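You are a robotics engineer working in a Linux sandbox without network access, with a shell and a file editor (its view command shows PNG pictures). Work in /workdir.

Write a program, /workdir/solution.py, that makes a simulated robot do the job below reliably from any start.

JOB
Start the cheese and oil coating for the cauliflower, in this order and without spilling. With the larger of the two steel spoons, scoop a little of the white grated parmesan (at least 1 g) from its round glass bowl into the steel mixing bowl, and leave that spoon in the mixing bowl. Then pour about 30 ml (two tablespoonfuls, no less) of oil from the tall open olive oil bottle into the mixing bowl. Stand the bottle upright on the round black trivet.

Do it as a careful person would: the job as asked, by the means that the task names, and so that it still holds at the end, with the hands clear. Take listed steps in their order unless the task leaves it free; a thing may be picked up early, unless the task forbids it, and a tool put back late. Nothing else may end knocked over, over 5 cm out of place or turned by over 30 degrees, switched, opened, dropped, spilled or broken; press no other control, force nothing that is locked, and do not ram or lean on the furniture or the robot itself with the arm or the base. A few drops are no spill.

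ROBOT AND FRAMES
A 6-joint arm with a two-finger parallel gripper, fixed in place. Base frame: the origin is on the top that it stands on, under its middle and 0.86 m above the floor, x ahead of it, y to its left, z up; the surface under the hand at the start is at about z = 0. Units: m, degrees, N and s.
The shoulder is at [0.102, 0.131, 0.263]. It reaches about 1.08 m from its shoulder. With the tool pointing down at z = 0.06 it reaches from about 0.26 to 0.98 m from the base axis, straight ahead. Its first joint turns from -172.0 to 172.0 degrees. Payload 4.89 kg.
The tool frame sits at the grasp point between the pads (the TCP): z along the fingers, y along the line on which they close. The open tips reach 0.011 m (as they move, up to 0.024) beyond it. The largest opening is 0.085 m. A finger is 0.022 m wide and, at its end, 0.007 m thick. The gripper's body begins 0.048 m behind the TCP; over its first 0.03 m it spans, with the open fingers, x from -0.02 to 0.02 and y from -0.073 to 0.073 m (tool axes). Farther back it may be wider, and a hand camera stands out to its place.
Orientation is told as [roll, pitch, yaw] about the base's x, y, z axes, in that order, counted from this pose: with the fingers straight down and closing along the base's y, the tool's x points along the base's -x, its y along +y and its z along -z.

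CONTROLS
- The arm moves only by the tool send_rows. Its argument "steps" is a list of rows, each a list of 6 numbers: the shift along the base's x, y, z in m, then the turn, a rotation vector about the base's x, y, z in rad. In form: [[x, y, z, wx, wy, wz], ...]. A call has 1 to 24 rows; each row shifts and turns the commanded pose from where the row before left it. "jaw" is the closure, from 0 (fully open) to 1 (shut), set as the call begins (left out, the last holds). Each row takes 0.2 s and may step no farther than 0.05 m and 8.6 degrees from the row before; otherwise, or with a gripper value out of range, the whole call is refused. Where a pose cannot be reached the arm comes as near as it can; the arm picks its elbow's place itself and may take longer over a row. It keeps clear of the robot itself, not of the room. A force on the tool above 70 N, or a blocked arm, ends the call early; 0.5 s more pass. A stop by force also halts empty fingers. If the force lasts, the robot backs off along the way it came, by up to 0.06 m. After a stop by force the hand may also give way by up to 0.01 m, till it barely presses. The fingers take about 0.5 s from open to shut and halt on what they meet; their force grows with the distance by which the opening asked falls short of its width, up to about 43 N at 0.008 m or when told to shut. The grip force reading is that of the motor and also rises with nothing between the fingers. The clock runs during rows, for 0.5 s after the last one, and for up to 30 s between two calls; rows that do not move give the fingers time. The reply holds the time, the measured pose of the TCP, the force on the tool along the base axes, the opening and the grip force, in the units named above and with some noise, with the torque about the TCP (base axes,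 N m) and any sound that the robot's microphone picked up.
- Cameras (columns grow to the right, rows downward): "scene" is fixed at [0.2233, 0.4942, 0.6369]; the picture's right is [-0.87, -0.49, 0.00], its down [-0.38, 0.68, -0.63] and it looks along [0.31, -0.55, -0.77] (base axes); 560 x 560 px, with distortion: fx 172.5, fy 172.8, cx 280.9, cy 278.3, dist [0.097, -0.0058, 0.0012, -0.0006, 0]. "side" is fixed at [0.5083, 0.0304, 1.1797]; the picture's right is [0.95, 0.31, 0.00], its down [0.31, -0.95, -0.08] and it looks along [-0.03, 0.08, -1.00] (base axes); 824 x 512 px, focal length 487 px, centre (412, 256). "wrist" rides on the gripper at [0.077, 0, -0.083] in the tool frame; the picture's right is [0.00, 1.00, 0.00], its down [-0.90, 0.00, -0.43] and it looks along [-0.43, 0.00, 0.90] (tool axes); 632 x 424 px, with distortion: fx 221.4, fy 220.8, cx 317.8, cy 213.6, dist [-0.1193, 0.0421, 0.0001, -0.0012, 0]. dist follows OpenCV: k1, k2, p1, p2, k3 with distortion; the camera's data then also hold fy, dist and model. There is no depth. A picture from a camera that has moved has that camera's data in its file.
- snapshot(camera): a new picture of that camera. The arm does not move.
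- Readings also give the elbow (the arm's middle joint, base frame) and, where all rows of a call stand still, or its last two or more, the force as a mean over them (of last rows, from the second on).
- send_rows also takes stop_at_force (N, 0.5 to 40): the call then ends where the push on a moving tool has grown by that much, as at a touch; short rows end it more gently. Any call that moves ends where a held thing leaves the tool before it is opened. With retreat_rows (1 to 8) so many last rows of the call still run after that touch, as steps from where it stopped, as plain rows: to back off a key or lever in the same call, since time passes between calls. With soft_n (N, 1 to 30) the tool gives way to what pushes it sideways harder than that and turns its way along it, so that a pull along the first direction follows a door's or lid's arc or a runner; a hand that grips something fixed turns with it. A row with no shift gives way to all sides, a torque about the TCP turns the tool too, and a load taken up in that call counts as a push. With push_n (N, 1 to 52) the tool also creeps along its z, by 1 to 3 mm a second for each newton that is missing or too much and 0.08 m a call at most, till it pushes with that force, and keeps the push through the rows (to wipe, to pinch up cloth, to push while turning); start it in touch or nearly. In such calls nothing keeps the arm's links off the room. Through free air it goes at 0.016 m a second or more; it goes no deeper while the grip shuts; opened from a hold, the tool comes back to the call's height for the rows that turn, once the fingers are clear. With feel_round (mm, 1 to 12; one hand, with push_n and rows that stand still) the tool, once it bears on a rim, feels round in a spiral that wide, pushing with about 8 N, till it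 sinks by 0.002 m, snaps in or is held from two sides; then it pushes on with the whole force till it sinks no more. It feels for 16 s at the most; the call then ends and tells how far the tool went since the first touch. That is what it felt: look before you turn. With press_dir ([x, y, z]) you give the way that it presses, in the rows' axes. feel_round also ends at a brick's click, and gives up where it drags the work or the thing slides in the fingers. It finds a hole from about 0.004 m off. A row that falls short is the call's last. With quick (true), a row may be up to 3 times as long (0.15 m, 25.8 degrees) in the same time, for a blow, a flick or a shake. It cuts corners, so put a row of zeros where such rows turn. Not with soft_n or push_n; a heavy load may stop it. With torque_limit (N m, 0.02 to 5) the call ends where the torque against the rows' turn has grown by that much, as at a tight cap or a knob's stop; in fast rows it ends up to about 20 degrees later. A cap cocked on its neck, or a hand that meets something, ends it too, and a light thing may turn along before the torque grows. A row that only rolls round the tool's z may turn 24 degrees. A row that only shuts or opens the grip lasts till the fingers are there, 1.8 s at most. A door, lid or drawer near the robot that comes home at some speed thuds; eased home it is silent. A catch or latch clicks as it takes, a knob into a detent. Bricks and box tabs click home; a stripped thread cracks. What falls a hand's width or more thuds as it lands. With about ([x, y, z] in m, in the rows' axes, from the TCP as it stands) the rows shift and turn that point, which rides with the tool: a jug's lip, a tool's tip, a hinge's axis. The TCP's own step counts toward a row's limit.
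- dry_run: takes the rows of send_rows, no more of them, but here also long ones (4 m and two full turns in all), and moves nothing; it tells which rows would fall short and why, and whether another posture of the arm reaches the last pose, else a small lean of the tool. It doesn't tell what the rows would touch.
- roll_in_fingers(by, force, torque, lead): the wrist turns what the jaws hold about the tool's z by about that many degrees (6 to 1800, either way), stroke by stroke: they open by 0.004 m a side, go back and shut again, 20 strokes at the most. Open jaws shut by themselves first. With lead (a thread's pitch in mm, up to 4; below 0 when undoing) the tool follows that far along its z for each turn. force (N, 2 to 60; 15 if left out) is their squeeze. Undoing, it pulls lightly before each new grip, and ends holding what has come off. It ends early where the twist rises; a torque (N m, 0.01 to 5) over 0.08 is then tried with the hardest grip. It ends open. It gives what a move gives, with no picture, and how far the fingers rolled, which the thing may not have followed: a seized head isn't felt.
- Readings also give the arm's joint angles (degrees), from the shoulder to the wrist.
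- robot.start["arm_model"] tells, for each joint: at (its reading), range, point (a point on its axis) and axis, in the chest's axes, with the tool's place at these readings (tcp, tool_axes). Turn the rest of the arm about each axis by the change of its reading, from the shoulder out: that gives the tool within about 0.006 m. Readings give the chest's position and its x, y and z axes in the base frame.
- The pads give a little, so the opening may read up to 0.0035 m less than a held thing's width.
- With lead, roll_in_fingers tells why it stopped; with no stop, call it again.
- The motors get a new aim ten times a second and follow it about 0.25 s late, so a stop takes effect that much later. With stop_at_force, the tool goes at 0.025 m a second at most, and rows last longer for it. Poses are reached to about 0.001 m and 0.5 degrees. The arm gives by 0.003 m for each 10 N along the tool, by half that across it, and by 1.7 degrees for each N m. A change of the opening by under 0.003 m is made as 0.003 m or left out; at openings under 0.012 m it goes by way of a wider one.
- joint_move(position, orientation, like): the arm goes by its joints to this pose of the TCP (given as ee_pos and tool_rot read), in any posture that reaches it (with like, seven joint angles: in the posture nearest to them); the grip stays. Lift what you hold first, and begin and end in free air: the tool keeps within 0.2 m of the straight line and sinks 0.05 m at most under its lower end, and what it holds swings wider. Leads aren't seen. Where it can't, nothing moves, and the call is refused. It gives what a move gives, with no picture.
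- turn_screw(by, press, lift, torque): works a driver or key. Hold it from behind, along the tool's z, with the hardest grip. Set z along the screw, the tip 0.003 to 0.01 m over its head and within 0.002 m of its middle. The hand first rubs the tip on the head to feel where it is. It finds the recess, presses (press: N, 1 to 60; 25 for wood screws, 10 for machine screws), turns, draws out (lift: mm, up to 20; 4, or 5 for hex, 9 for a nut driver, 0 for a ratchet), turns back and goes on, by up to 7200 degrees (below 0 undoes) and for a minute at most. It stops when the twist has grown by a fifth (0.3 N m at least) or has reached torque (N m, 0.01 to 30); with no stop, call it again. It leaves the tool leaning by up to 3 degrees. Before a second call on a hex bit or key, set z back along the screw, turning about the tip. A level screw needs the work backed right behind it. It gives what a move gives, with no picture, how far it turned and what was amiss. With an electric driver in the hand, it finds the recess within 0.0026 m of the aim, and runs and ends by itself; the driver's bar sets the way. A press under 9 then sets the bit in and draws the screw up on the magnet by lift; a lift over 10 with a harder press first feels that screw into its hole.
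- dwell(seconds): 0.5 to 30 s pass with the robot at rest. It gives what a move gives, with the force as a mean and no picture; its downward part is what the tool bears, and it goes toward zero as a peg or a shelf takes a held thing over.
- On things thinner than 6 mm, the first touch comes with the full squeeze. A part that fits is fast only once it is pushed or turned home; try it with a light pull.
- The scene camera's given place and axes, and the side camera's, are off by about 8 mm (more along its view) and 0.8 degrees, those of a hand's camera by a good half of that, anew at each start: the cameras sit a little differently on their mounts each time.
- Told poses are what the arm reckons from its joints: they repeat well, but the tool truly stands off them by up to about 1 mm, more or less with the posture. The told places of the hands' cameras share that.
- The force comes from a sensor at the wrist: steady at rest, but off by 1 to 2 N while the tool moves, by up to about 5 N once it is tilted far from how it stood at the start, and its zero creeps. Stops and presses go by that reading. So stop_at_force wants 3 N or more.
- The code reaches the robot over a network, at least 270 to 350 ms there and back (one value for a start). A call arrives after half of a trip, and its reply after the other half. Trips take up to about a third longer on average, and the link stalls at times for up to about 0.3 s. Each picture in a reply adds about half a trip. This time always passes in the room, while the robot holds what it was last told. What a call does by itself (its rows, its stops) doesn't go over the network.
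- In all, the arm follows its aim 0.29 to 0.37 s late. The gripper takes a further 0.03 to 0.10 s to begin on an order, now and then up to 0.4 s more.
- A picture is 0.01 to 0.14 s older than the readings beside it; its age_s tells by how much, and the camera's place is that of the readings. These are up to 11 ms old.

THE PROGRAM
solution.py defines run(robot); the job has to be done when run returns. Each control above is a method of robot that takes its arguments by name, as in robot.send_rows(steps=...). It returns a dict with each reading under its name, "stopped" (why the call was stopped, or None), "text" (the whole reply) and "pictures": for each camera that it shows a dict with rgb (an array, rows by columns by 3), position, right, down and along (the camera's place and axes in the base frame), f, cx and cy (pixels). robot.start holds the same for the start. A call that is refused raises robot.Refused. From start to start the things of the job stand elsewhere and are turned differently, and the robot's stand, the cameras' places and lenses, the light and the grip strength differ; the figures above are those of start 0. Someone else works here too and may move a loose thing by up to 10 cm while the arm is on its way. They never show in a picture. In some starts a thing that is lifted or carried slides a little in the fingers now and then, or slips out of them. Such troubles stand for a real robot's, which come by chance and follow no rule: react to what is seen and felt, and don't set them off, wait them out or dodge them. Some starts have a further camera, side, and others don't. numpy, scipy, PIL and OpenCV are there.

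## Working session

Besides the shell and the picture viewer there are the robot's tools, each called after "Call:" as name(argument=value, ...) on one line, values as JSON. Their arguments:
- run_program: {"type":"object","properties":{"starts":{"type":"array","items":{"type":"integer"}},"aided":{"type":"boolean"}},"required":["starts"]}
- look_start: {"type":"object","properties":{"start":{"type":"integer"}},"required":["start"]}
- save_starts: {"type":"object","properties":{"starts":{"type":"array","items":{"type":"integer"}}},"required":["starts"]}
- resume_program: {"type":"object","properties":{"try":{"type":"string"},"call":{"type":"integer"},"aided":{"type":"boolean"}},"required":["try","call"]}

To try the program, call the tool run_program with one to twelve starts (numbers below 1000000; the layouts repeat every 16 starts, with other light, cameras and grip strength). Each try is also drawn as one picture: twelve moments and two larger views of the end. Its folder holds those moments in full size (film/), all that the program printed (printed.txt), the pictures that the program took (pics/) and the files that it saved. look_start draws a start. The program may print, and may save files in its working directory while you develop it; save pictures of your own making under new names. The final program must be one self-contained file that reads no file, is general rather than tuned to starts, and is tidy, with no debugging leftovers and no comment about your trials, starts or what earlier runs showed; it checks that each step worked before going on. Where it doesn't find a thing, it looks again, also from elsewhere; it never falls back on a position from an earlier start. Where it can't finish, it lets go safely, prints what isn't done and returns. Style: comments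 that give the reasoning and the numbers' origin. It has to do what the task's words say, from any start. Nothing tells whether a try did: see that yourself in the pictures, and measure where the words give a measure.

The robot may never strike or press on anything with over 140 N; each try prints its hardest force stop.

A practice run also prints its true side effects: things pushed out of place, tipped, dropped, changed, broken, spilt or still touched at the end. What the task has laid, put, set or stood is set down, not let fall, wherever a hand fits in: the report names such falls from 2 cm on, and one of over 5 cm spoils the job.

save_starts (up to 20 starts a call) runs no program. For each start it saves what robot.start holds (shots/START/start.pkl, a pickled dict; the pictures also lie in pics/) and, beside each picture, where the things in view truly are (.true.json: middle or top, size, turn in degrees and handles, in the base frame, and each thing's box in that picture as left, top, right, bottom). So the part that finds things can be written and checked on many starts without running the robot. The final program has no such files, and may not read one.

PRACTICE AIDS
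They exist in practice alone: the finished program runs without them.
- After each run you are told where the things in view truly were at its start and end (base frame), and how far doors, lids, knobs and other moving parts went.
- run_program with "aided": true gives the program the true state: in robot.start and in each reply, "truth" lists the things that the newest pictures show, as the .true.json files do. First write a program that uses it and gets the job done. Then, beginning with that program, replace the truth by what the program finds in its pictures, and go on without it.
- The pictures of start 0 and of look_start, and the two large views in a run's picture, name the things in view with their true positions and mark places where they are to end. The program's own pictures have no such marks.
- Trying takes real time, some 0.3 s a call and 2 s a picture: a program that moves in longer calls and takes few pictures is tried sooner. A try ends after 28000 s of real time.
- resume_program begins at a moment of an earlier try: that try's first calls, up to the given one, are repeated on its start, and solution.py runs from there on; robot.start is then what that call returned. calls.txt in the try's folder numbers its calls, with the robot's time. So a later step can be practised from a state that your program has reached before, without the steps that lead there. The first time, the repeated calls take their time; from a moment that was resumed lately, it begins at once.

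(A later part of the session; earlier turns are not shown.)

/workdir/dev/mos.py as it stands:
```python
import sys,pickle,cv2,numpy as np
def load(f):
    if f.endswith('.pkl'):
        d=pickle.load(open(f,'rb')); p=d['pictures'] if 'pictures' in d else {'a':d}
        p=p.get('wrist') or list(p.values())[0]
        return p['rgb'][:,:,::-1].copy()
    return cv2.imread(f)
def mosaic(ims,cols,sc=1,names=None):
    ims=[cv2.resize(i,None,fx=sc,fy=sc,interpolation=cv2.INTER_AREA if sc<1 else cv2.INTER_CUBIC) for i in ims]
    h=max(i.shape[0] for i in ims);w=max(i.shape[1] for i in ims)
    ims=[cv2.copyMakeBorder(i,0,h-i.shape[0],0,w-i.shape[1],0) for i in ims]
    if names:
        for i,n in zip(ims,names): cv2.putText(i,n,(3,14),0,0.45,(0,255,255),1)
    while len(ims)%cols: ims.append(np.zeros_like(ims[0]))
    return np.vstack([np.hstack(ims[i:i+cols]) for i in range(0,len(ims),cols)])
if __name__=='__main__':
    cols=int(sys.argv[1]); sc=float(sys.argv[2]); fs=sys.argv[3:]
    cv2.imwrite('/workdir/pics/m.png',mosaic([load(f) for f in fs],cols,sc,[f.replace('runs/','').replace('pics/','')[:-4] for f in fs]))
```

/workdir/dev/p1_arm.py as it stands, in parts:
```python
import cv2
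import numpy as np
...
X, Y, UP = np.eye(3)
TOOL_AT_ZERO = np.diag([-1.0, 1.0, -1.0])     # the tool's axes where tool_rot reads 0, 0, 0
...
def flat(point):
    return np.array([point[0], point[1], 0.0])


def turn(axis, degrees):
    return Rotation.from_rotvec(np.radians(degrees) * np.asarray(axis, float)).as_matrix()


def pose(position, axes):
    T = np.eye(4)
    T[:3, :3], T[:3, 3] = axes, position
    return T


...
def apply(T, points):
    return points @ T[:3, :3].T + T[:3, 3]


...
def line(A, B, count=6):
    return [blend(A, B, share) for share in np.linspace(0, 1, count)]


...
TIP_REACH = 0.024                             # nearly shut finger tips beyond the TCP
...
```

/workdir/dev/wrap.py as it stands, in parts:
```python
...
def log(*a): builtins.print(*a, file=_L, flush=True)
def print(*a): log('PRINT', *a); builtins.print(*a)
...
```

View /workdir/pics/m.png

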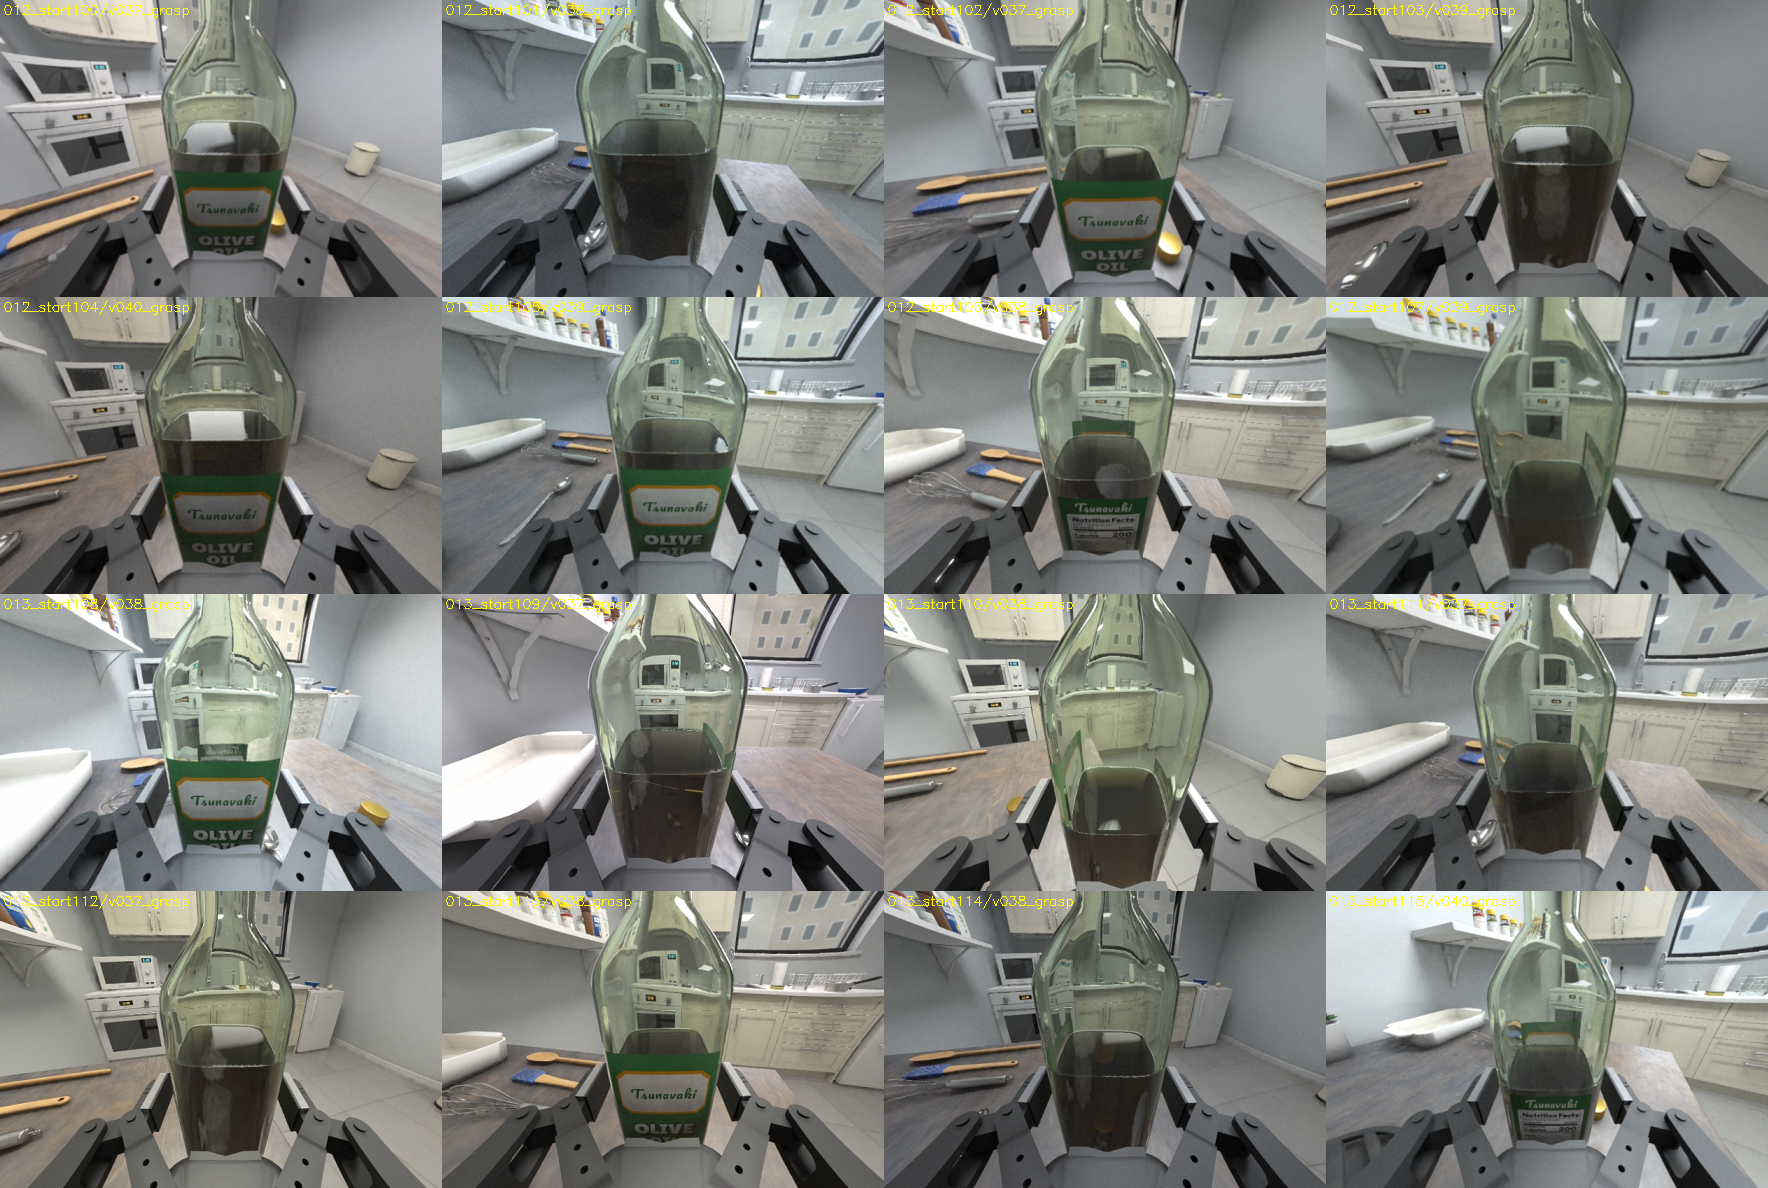

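```bash
cd /workdir
cat > dev/t2.py <<'E'
exec(open('/workdir/dev/p1_arm.py').read())
import pickle,glob
np.set_printoptions(precision=4, suppress=True, linewidth=200)
for d in sorted(glob.glob('/workdir/runs/01[23]_start*')):
    v=pickle.load(open(sorted(glob.glob(d+'/v*survey.pkl'))[2],'rb')); p=v['pictures']['wrist']; r=v['last']
    ax=Rotation.from_euler('xyz', r['tool_rot'], degrees=True).as_matrix() @ TOOL_AT_ZERO
    print(d[-3:],p['rgb'].shape,p['f'],p['cx'],p['cy'],p['dist'],(np.array(p['position'])-r['ee_pos'])@ax,np.array(p['along'])@ax, p['rgb'].mean())
s=pickle.load(open('/workdir/shots/0/start.pkl','rb')); print(s['arm_model']); print(s['truth'] if 'truth' in s else '')
print(v['truth'])
E
python3 dev/t2.py; python3 dev/mos.py 4 0.7 runs/012_start10{0,2,5,7}/v0{2,3}*{spoon,small,parmesan}.pkl 2>/dev/null || python3 dev/mos.py 4 0.7 $(for s in 100 102 105 107; do ls runs/012_start$s/v*{spoon,small,parmesan}.pkl; done)
```

```text
100 (424, 632, 3) 221.4 317.8 213.6 [-0.1193  0.0421  0.0001 -0.0012  0.    ] [ 0.0765  0.0002 -0.0825] [-0.4303  0.0009  0.9026] 134.66896047289228
101 (424, 632, 3) 221.4 317.8 213.6 [-0.1193  0.0421  0.0001 -0.0012  0.    ] [ 0.0775  0.0005 -0.0826] [-0.4294 -0.0012  0.9031] 119.07380732027706
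102 (424, 632, 3) 221.4 317.8 213.6 [-0.1193  0.0421  0.0001 -0.0012  0.    ] [ 0.0773 -0.0003 -0.0824] [-0.4288  0.0017  0.9034] 131.38317261762597
103 (424, 632, 3) 221.4 317.8 213.6 [-0.1193  0.0421  0.0001 -0.0012  0.    ] [ 0.0766 -0.0001 -0.0827] [-0.4293 -0.0009  0.9032] 101.82846334885758
104 (424, 632, 3) 221.4 317.8 213.6 [-0.1193  0.0421  0.0001 -0.0012  0.    ] [ 0.0762  0.     -0.0824] [-0.4312  0.0013  0.9022] 110.36763966841812
105 (424, 632, 3) 221.4 317.8 213.6 [-0.1193  0.0421  0.0001 -0.0012  0.    ] [ 0.0773 -0.0003 -0.0823] [-0.4311  0.001   0.9023] 108.9209246377677
106 (424, 632, 3) 221.4 317.8 213.6 [-0.1193  0.0421  0.0001 -0.0012  0.    ] [ 0.0768  0.     -0.0828] [-0.4306  0.0007  0.9025] 129.09240033635857
107 (424, 632, 3) 221.4 317.8 213.6 [-0.1193  0.0421  0.0001 -0.0012  0.    ] [ 0.0769  0.0003 -0.0826] [-0.426   0.0014  0.9047] 124.36986381458483
108 (424, 632, 3) 221.4 317.8 213.6 [-0.1193  0.0421  0.0001 -0.0012  0.    ] [ 0.0773  0.0001 -0.0828] [-0.4312 -0.0011  0.9023] 157.9425366710453
109 (424, 632, 3) 221.4 317.8 213.6 [-0.1193  0.0421  0.0001 -0.0012  0.    ] [ 0.0772  0.0007 -0.0825] [-0.431  -0.0011  0.9023] 137.30417189117108
110 (424, 632, 3) 221.4 317.8 213.6 [-0.1193  0.0421  0.0001 -0.0012  0.    ] [ 0.0764  0.     -0.0824] [-0.4304  0.0017  0.9027] 118.03584010031048
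111 (424, 632, 3) 221.4 317.8 213.6 [-0.1193  0.0421  0.0001 -0.0012  0.    ] [ 0.0764 -0.0005 -0.0825] [-0.4302  0.0021  0.9027] 131.74832193893798
112 (424, 632, 3) 221.4 317.8 213.6 [-0.1193  0.0421  0.0001 -0.0012  0.    ] [ 0.0771  0.0003 -0.0826] [-0.4296  0.0016  0.903 ] 115.27895494984476
113 (424, 632, 3) 221.4 317.8 213.6 [-0.1193  0.0421  0.0001 -0.0012  0.    ] [ 0.0771  0.0006 -0.0827] [-0.4289  0.      0.9034] 107.1795065082398
114 (424, 632, 3) 221.4 317.8 213.6 [-0.1193  0.0421  0.0001 -0.0012  0.    ] [ 0.0766 -0.0005 -0.0826] [-0.43    0.0023  0.9029] 104.81690226693735
115 (424, 632, 3) 221.4 317.8 213.6 [-0.1193  0.0421  0.0001 -0.0012  0.    ] [ 0.0766  0.0005 -0.0827] [-0.4306 -0.0006  0.9025] 123.97623099275535
{'at': [-17.73, -7.74, 0.0, 104.02, 96.31, 90.0, -17.75], 'range': [[-170.0, 170.0], [-95.0, 112.0], [0.0, 0.0], [2.0, 164.0], [-66.0, 273.0], [-170.0, 170.0], [-175.0, 175.0]], 'point': [[0.06, 0.0, 0.0], [0.102, 0.1314, 0.0], [0.102, 0.1314, 0.0], [0.0076, 0.0241, 0.4212], [0.3787, -0.0946, 0.3783], [0.4174, 0.0264, 0.3783], [0.5127, -0.0041, 0.2784]], 'axis': [[0.0, 0.0, 1.0], [0.3046, 0.9525, 0.0], [0.0, 0.0, 0.0], [0.3046, 0.9525, 0.0], [-0.3046, -0.9525, 0.0], [-0.9525, 0.3046, -0.0006], [0.0005, -0.0002, -1.0]], 'slides': [False, False, False, False, False, False, False], 'tcp': [0.5128, -0.0041, 0.1363], 'tool_axes': [[-1.0, -0.0002, -0.0005], [-0.0002, 1.0, -0.0002], [0.0005, -0.0002, -1.0]]}

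[{'name': 'spoon', 'centre': [0.908, -0.067, 0.009], 'size': [0.189, 0.039, 0.018], 'yaw': -124.0, 'tilt': 0, 'foot_top_z': [0.0, 0.018], 'handles': [[0.923, -0.045, 0.008]]}, {'name': 'parmesan bowl', 'centre': [0.493, 0.39, 0.022], 'size': [0.106, 0.106, 0.044], 'yaw': 0.0, 'tilt': 0, 'foot_top_z': [0.0, 0.044]}, {'name': 'small mixing bowl', 'centre': [0.658, -0.027, 0.039], 'size': [0.161, 0.159, 0.078], 'yaw': -74.0, 'tilt': 0, 'foot_top_z': [0.0, 0.078]}, {'name': 'olive oil bottle', 'centre': [1.06, 0.032, 0.144], 'size': [0.062, 0.062, 0.288], 'yaw': 116.0, 'tilt': 0, 'foot_top_z': [0.0, 0.288]}, {'name': 'trivet', 'centre': [0.916, 0.211, 0.009], 'size': [0.18, 0.18, 0.018], 'yaw': -99.0, 'tilt': 0, 'foot_top_z': [0.0, 0.018]}, {'name': 'salt dish', 'centre': [0.54, 0.19, 0.012], 'size': [0.06, 0.06, 0.025], 'yaw': -1.0, 'tilt': 0, 'foot_top_z': [0.0, 0.025]}, {'name': 'pepper dish', 'centre': [0.648, 0.188, 0.012], 'size': [0.06, 0.06, 0.025], 'yaw': 0.0, 'tilt': 0, 'foot_top_z': [0.0, 0.025]}]
```

View /workdir/pics/m.png

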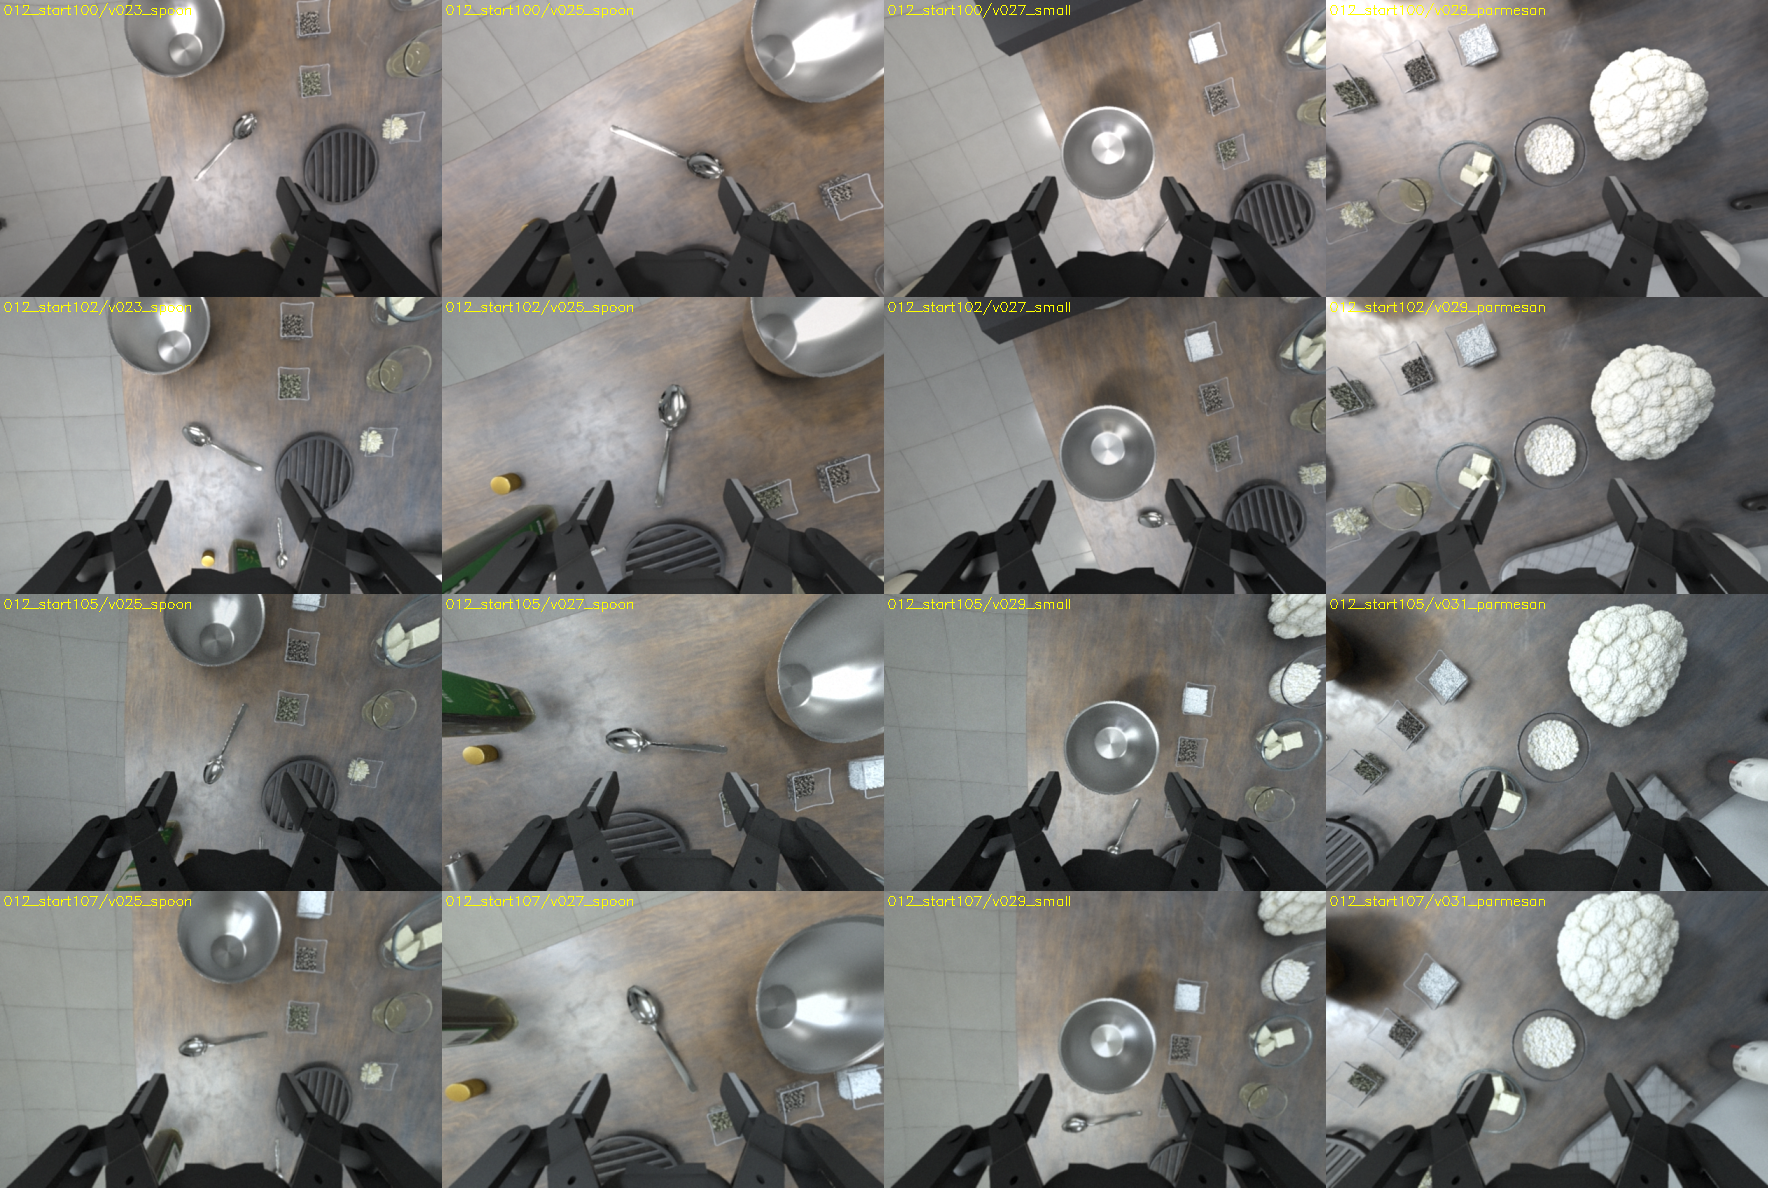

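```bash
cd /workdir; cat > dev/p2_vis.py <<'E'


# ---------------------------------------------------------------- pictures

def blur(image, sigma):
    return cv2.GaussianBlur(image, (0, 0), sigma)


def box(xs, ys, zs):
    return np.array([[x, y, z] for x in xs for y in ys for z in zs], float)


def hand_parts(opening):
    """Convex parts of the hand that show in its camera, as corner points in the tool frame."""
    parts = [box((-0.02, 0.038), (-0.04, 0.04), (-0.07, -0.05))]
    for side in (-1, 1):
        pad = side * (opening / 2 + np.array([-0.002, 0.012]))
        parts.append(box((-0.013, 0.013), pad, (-0.03, TIP_REACH - 0.1 * opening)))
        parts.append(np.vstack([box((-0.021, 0.021), pad + side * np.array([-0.004, 0.016]), (-0.024,)),
                                box((-0.021, 0.021), (side * 0.01, side * 0.078), (-0.07,))]))
    return parts


class View:
    """One picture of the hand camera. Its place is the told one, corrected by the shared mount."""

    def __init__(self, picture, mount, tool, blocking):
        self.rgb = picture['rgb'].astype(np.float32)
        self.grey = np.log(self.rgb.mean(2) + 10)         # in logs, contrast does not depend on the light
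        axes = np.column_stack([picture['right'], picture['down'], picture['along']])
        self.told = pose(picture['position'], Rotation.from_matrix(axes).as_matrix())
        self.focal = np.array([picture['f'], picture.get('fy', picture['f'])])
        self.middle = np.array([picture['cx'], picture['cy']])
        self.lens = picture.get('dist', np.zeros(5))
        self.mount, self.tool = mount, tool
        self.slopes = cv2.merge([cv2.Sobel(blur(self.grey, 0.7), cv2.CV_32F, *order, scale=1 / 8)
                                 for order in ((1, 0), (0, 1))])
        self.free = self.free_of([apply(tool, part) for part in blocking])

    @property
    def camera(self):
        return self.told @ self.mount

    def pixels(self, points):
        """Column and row of base-frame points, by OpenCV's lens model."""
        camera = self.camera
        seen = (points - camera[:3, 3]) @ camera[:3, :3]
        depth = np.maximum(seen[..., 2], 0.2 * np.abs(seen[..., :2]).max(-1) + 1e-6)   # behind means far outside
        x, y = seen[..., 0] / depth, seen[..., 1] / depth
        r2 = np.minimum(x * x + y * y, 5.0)               # the picture's corners lie at about 3
        k1, k2, p1, p2, k3 = self.lens
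        gain = 1 + r2 * (k1 + r2 * (k2 + r2 * k3))
        bent = [x * gain + 2 * p1 * x * y + p2 * (r2 + 2 * x * x), y * gain + p1 * (r2 + 2 * y * y) + 2 * p2 * x * y]
        return (np.stack(bent, -1) * self.focal + self.middle).astype(np.float32)

    def free_of(self, parts):
        """A picture that is 1 where none of these convex parts is in the way."""
        blocked = np.zeros(self.grey.shape, np.uint8)
        for corners in parts:
            edges = corners[:, None, None] + np.linspace(0, 1, 5)[:, None] * (corners[None] - corners[:, None])[:, :, None]
            cv2.fillConvexPoly(blocked, cv2.convexHull(self.pixels(edges).reshape(-1, 2).astype(np.int32)), 1)
        blocked[[0, -1]] = blocked[:, [0, -1]] = 1
        return 1 - cv2.dilate(blocked, np.ones((7, 7))).astype(np.float32)


def read(image, pixels):
    """The image's values at an array of pixel places; 0 outside."""
    rows = pixels.reshape(-1, pixels.shape[-2], 2)
    parts = [cv2.remap(image, rows[at:at + 30000], None, cv2.INTER_LINEAR) for at in range(0, len(rows), 30000)]
    return np.concatenate(parts).reshape(pixels.shape[:-1] + image.shape[2:])


def level_grid(centre, half, step):
    """Points of a level square round the centre; columns run along x and rows along y."""
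    ticks = np.arange(-round(half / step), round(half / step) + 1) * step
    return centre + ticks[None, :, None] * X + ticks[:, None, None] * Y


def table_ties(views, centre):
    """Patches of the table's grain that two views share, as (view, view, ray, ray) in camera axes."""
    step, patch, slack = 0.0015, 16, 10                   # 5 cm patches may be 15 mm apart
    grid = level_grid(flat(centre), 0.75, step)
    maps = []
    for view in views:
        pixels, eye = view.pixels(grid), view.camera[:3, 3]
        grain = read(view.grey, pixels)
        usable = (read(view.free, pixels) > 0.99) & (np.linalg.norm(grid - flat(eye), axis=2) < 1.3 * eye[2])
        maps.append((np.tanh((blur(grain, 1.2) - blur(grain, 6)) / 0.05),
                     cv2.erode(usable.astype(np.uint8), np.ones((49, 49)), borderValue=0)))
    ties, wide = [], patch + slack
    for i, j in combinations(range(len(views)), 2):
        (first, usable), (second, usable_too) = maps[i], maps[j]
        for row, column in 24 * np.argwhere((usable & usable_too)[::24, ::24]):
            if min(row, column) < wide or max(row, column) >= len(grid) - wide:
                continue
            match = cv2.matchTemplate(second[row - wide:row + wide + 1, column - wide:column + wide + 1],
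                                      first[row - patch:row + patch + 1, column - patch:column + patch + 1],
                                      cv2.TM_CCOEFF_NORMED)
            _, best, _, (u, v) = cv2.minMaxLoc(match)
            if best < 0.5 or not (0 < u < 2 * slack and 0 < v < 2 * slack):
                continue
            m = match[v - 1:v + 2, u - 1:u + 2]
            twist = (m[0, 0] + m[2, 2] - m[0, 2] - m[2, 0]) / 4
            curve = np.array([[m[1, 0] + m[1, 2] - 2 * best, twist], [twist, m[0, 1] + m[2, 1] - 2 * best]])
            if np.linalg.eigvalsh(curve)[1] > -0.02:      # a mere line fixes one direction only
                continue
            offset = [u - slack, v - slack] - np.linalg.solve(curve, [m[1, 2] - m[1, 0], m[2, 1] - m[0, 1]]) / 2
            point = grid[row, column]
            ties.append((i, j, apply(np.linalg.inv(views[i].camera), point),
                         apply(np.linalg.inv(views[j].camera), point + flat(offset * step))))
    return ties


def calibrate(views, mount):
    """Set the mount's error (some 5 mm and half a degree) so that the views agree on the table top.

    Returns the number of patches that then agree within a millimetre.
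    """
    told = np.array([view.told for view in views])
    error, agreeing = np.zeros(6), 0
    for _ in range(2):
        ties = table_ties(views, told[:, :3, 3].mean(0))
        if len(ties) < 30:
            break
        first, second, first_ray, second_ray = map(np.array, zip(*ties))

        def misses(error):
            cameras = told @ pose(error[:3], Rotation.from_rotvec(error[3:]).as_matrix())
            spots = []
            for which, rays in ((first, first_ray), (second, second_ray)):
                eye, ray = cameras[which, :3, 3], np.einsum('nij,nj->ni', cameras[which, :3, :3], rays)
                spots.append(eye[:, :2] - ray[:, :2] * eye[:, 2:] / ray[:, 2:])
            # The last terms keep the error near its stated size where the views leave it open.
            return np.concatenate([1000 * (spots[0] - spots[1]).ravel(), error / 0.01])

        for scale in (3, 1, 0.5):                         # mm; things on the table and the floor are outliers
            error = least_squares(misses, error, loss='cauchy', f_scale=scale, x_scale=0.01).x
        mount[:] = pose(error[:3], Rotation.from_rotvec(error[3:]).as_matrix())
        agreeing = np.sum(np.linalg.norm(misses(error)[:-6].reshape(-1, 2), axis=1) < 1)
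    return agreeing
E
sed -i 's/^import cv2$/from itertools import combinations\n\nimport cv2/' dev/p1_arm.py
cat > dev/lib.py <<'E'
import pickle,glob,sys,time,warnings,os
warnings.filterwarnings('ignore')
exec(open('/workdir/dev/p1_arm.py').read()+open('/workdir/dev/p2_vis.py').read())
np.set_printoptions(precision=4, suppress=True, linewidth=200)
sys.path.insert(0,'/workdir/dev'); from mos import mosaic
def tool_of(r): return pose(r['ee_pos'],Rotation.from_euler('xyz', r['tool_rot'], degrees=True).as_matrix() @ TOOL_AT_ZERO)
def load(f,mount,extra=()):
    d=pickle.load(open(f,'rb')); r=d['last']
    v=View(d['pictures']['wrist'],mount,tool_of(r),hand_parts(r['finger_gap'])+list(extra)); v.truth={t['name']:t for t in d.get('truth',[])}; v.file=f; v.last=r
    return v
def views(d,tag,mount): return [load(f,mount) for f in sorted(glob.glob(d+'/v*_'+tag+'.pkl'))]
def truth(vs):
    t={}
    for v in vs: t.update(v.truth)
    return t
DIRS=sorted(glob.glob('/workdir/runs/01[23]_start*'))
def mount_of(d):
    f=d+'/mount.npy'
    if not os.path.exists(f):
        m=np.eye(4); calibrate(views(d,'survey',m),m); np.save(f,m)
    return np.load(f)
def bgr(v): return v.rgb[:,:,::-1].astype(np.uint8).copy()
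def show(ims,cols,sc=1,names=None): cv2.imwrite('/workdir/pics/m.png',mosaic(ims,cols,sc,names))
def dots(im,px,col=(0,0,255),sc=1):
    for p in px.reshape(-1,2): cv2.circle(im,(int((p[0]+.5)*sc*16-8),int((p[1]+.5)*sc*16-8)),12,col,-1,cv2.LINE_AA,4)
    return im
E
cat > dev/t3.py <<'E'
from lib import *
for d in DIRS:
    m=np.eye(4); vs=views(d,'survey',m); t=time.time(); n=calibrate(vs,m); np.save(d+'/mount.npy',m); t=time.time()-t
    m2=np.eye(4); v2=sum([views(d,k,m2) for k in ('survey','spoon','small','parmesan','trivet')],[]); n2=calibrate(v2,m2)
    print(d[-3:],n,'%.1fs'%t,m[:3,3]*1000,np.degrees(Rotation.from_matrix(m[:3,:3]).as_rotvec()),'|',n2,(m2[:3,3]-m[:3,3])*1000,np.degrees(Rotation.from_matrix(m2[:3,:3]@m[:3,:3].T).as_rotvec()),flush=True)
ims=[]
for f in [DIRS[0]+'/v007_survey.pkl',DIRS[10]+'/v007_survey.pkl']:
    v=load(f,mount_of(os.path.dirname(f))); im=bgr(v); im[v.free<.5,2]+=60; ims.append(im)
show(ims,2)
E
cd dev; python3 t3.py
```

```text
100 498 2.9s [-0.7224 -0.2421 -6.2002] [-0.4154  0.0746 -0.3225] | 1051 [-1.6995 -0.5713  0.1951] [-0.024   0.0185  0.1074]
101 310 2.9s [7.7431 2.8707 0.8714] [-0.3419 -0.6123 -0.0918] | 669 [-1.2419 -0.2838 -0.6136] [-0.0853  0.042   0.0685]
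102 439 2.9s [-0.3862 -1.199   1.3725] [ 0.4931 -0.0925  0.6331] | 936 [-1.3648 -0.46    0.2695] [-0.0405 -0.0073  0.1027]
103 409 2.9s [-2.8646 -1.2357  0.3661] [-0.565  -0.1469 -0.3133] | 632 [-0.4189 -0.0399 -0.0632] [-0.0044  0.0296  0.0094]
104 153 2.9s [ 2.3158 -2.1284  1.3628] [-0.1175 -0.1807  0.0977] | 307 [-1.3505  1.408  -0.6421] [0.032  0.0464 0.0821]
105 280 2.9s [-3.533  -1.4383 -4.3385] [-0.3594 -0.4051 -0.4294] | 550 [-1.0687  0.4402  0.225 ] [0.0517 0.038  0.0492]
106 442 2.9s [ 2.7811  3.1937 -0.5826] [-0.2777  0.604  -0.0393] | 822 [-0.8328 -0.2334  0.0466] [-0.0229  0.0197  0.0292]
107 245 2.9s [ 0.9597 -3.1526  2.4338] [-0.3531 -0.0826  0.2642] | 460 [-1.1507  0.0649  0.0529] [0.0134 0.055  0.038 ]
108 444 2.9s [ 0.4765  3.5302 -3.8495] [ 0.5126  0.361  -0.5816] | 1033 [-1.0115 -0.5933  0.3312] [-0.03    0.0288  0.0562]
109 700 2.8s [0.1428 2.4188 3.3321] [ 0.2914 -0.0627 -0.1109] | 1038 [-1.5536 -0.3323  0.3672] [-0.0115  0.0072  0.0915]
110 486 2.8s [-3.6617 -2.1143  9.3949] [ 0.2358 -0.2713 -0.1694] | 783 [-0.8956 -0.4227 -0.2515] [-0.0629  0.0334  0.0431]
111 323 2.9s [ 3.7223  1.7628 -1.47  ] [ 0.0616 -0.2297 -0.2308] | 891 [-0.8383 -0.6071 -0.0025] [-0.0386  0.0282  0.0383]
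112 567 2.9s [ 0.3809 -2.7248 -5.8779] [-0.0399 -0.3238  0.2153] | 1115 [-0.2943 -1.6179 -0.2301] [-0.134   0.0208  0.0111]
113 650 2.9s [ 2.5177  3.5409 -3.1986] [-0.4002 -0.316   0.2658] | 1090 [-0.4652 -0.2991  0.1881] [-0.0117 -0.0024  0.0281]
114 392 3.0s [ 1.5493  0.358  -1.2245] [-0.56   -0.246  -0.3048] | 593 [-1.2509  0.565   0.1237] [0.021  0.0261 0.0651]
115 218 2.9s [ 0.4413  0.1372 -8.8611] [ 0.1613  0.3174 -0.0384] | 431 [-1.7825 -0.2645  0.0329] [-0.045   0.0645  0.1046]
```

View /workdir/pics/m.png

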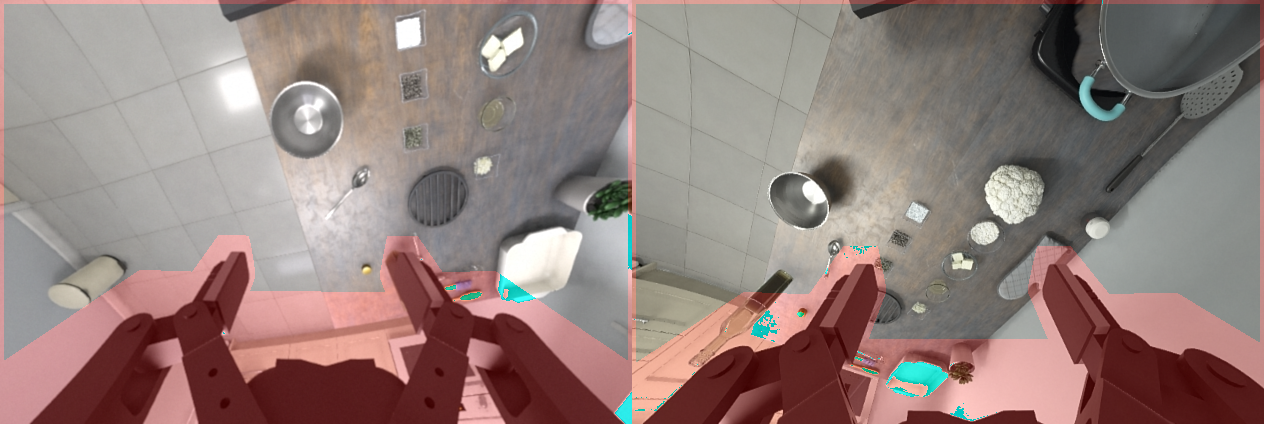

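```bash
cd /workdir/dev; python3 - <<'E'
s=open('p2_vis.py').read()
s=s.replace("parts = [box((-0.02, 0.038), (-0.04, 0.04), (-0.07, -0.05))]","parts = [box((-0.02, 0.033), (-0.036, 0.036), (-0.07, -0.058))]")
s=s.replace("pad = side * (opening / 2 + np.array([-0.002, 0.012]))","pad = side * (opening / 2 + np.array([-0.001, 0.009]))")
s=s.replace("box((-0.013, 0.013), pad, (-0.03, TIP_REACH - 0.1 * opening))","box((-0.012, 0.012), pad, (-0.03, TIP_REACH - 1.7 * opening ** 2))")
s=s.replace("box((-0.021, 0.021), pad + side * np.array([-0.004, 0.016]), (-0.024,))","box((-0.019, 0.019), pad + side * np.array([-0.002, 0.014]), (-0.03,))")
s=s.replace("box((-0.021, 0.021), (side * 0.01, side * 0.078), (-0.07,))","box((-0.019, 0.019), (side * 0.01, side * 0.07), (-0.07,))")
open('p2_vis.py','w').write(s)
E
cat > t4.py <<'E'
from lib import *
for d in DIRS:
    m2=np.eye(4); v2=sum([views(d,k,m2) for k in ('survey','spoon','small','parmesan','trivet')],[]); n2=calibrate(v2,m2); np.save(d+'/mount.npy',m2)
ZS=lambda s: np.interp(s,[-.0945,-.08,-.05,-.026,0,.02,.035,.06,.0945],[.002,.002,.004,.008,.013,.016,.013,.011,.012])
S=np.arange(-.11,.11,.0002); W=np.arange(-.03,.03,.0002)
acc=[];ims=[]
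for d in DIRS:
    m=mount_of(d)
    for v in views(d,'spoon',m)[1:]:
        t=v.truth['spoon']; P=np.stack(np.broadcast_arrays(S[None],W[:,None],ZS(S)[None]),-1)
        P=apply(pose(flat(t['centre']),turn(UP,t['yaw'])),P); im=read(v.rgb,v.pixels(P)); ims.append(im[:,:,::-1].astype(np.uint8))
        g=blur(read(v.grey,v.pixels(P)),2); acc.append(np.hypot(*np.gradient(g)))
a=np.mean([np.tanh(x/.02) for x in acc],0); a=cv2.cvtColor((a/a.max()*255).astype(np.uint8),cv2.COLOR_GRAY2BGR)
for s in np.arange(-.1,.101,.01): cv2.line(a,(int((s+.11)/.0002),0),(int((s+.11)/.0002),300),(0,0,120))
for s in np.arange(-.02,.021,.01): cv2.line(a,(0,int((s+.03)/.0002)),(1100,int((s+.03)/.0002)),(0,0,120))
top=mosaic(ims,4,.3); a=cv2.copyMakeBorder(a,0,0,0,top.shape[1]-a.shape[1],0)
o=[]
for f in [DIRS[0]+'/v007_survey.pkl',DIRS[10]+'/v007_survey.pkl',glob.glob('/workdir/runs/010_start0/*.pkl')[0]][:2]:
    v=load(f,mount_of(os.path.dirname(f))); im=bgr(v); im[v.free<.5,2]=200; o.append(im)
o=mosaic(o,2); o=cv2.copyMakeBorder(o,0,0,0,top.shape[1]-o.shape[1],0)
cv2.imwrite('/workdir/pics/m.png',np.vstack([top,a,o]))
E
python3 t4.py
```

```text
(no output)
```

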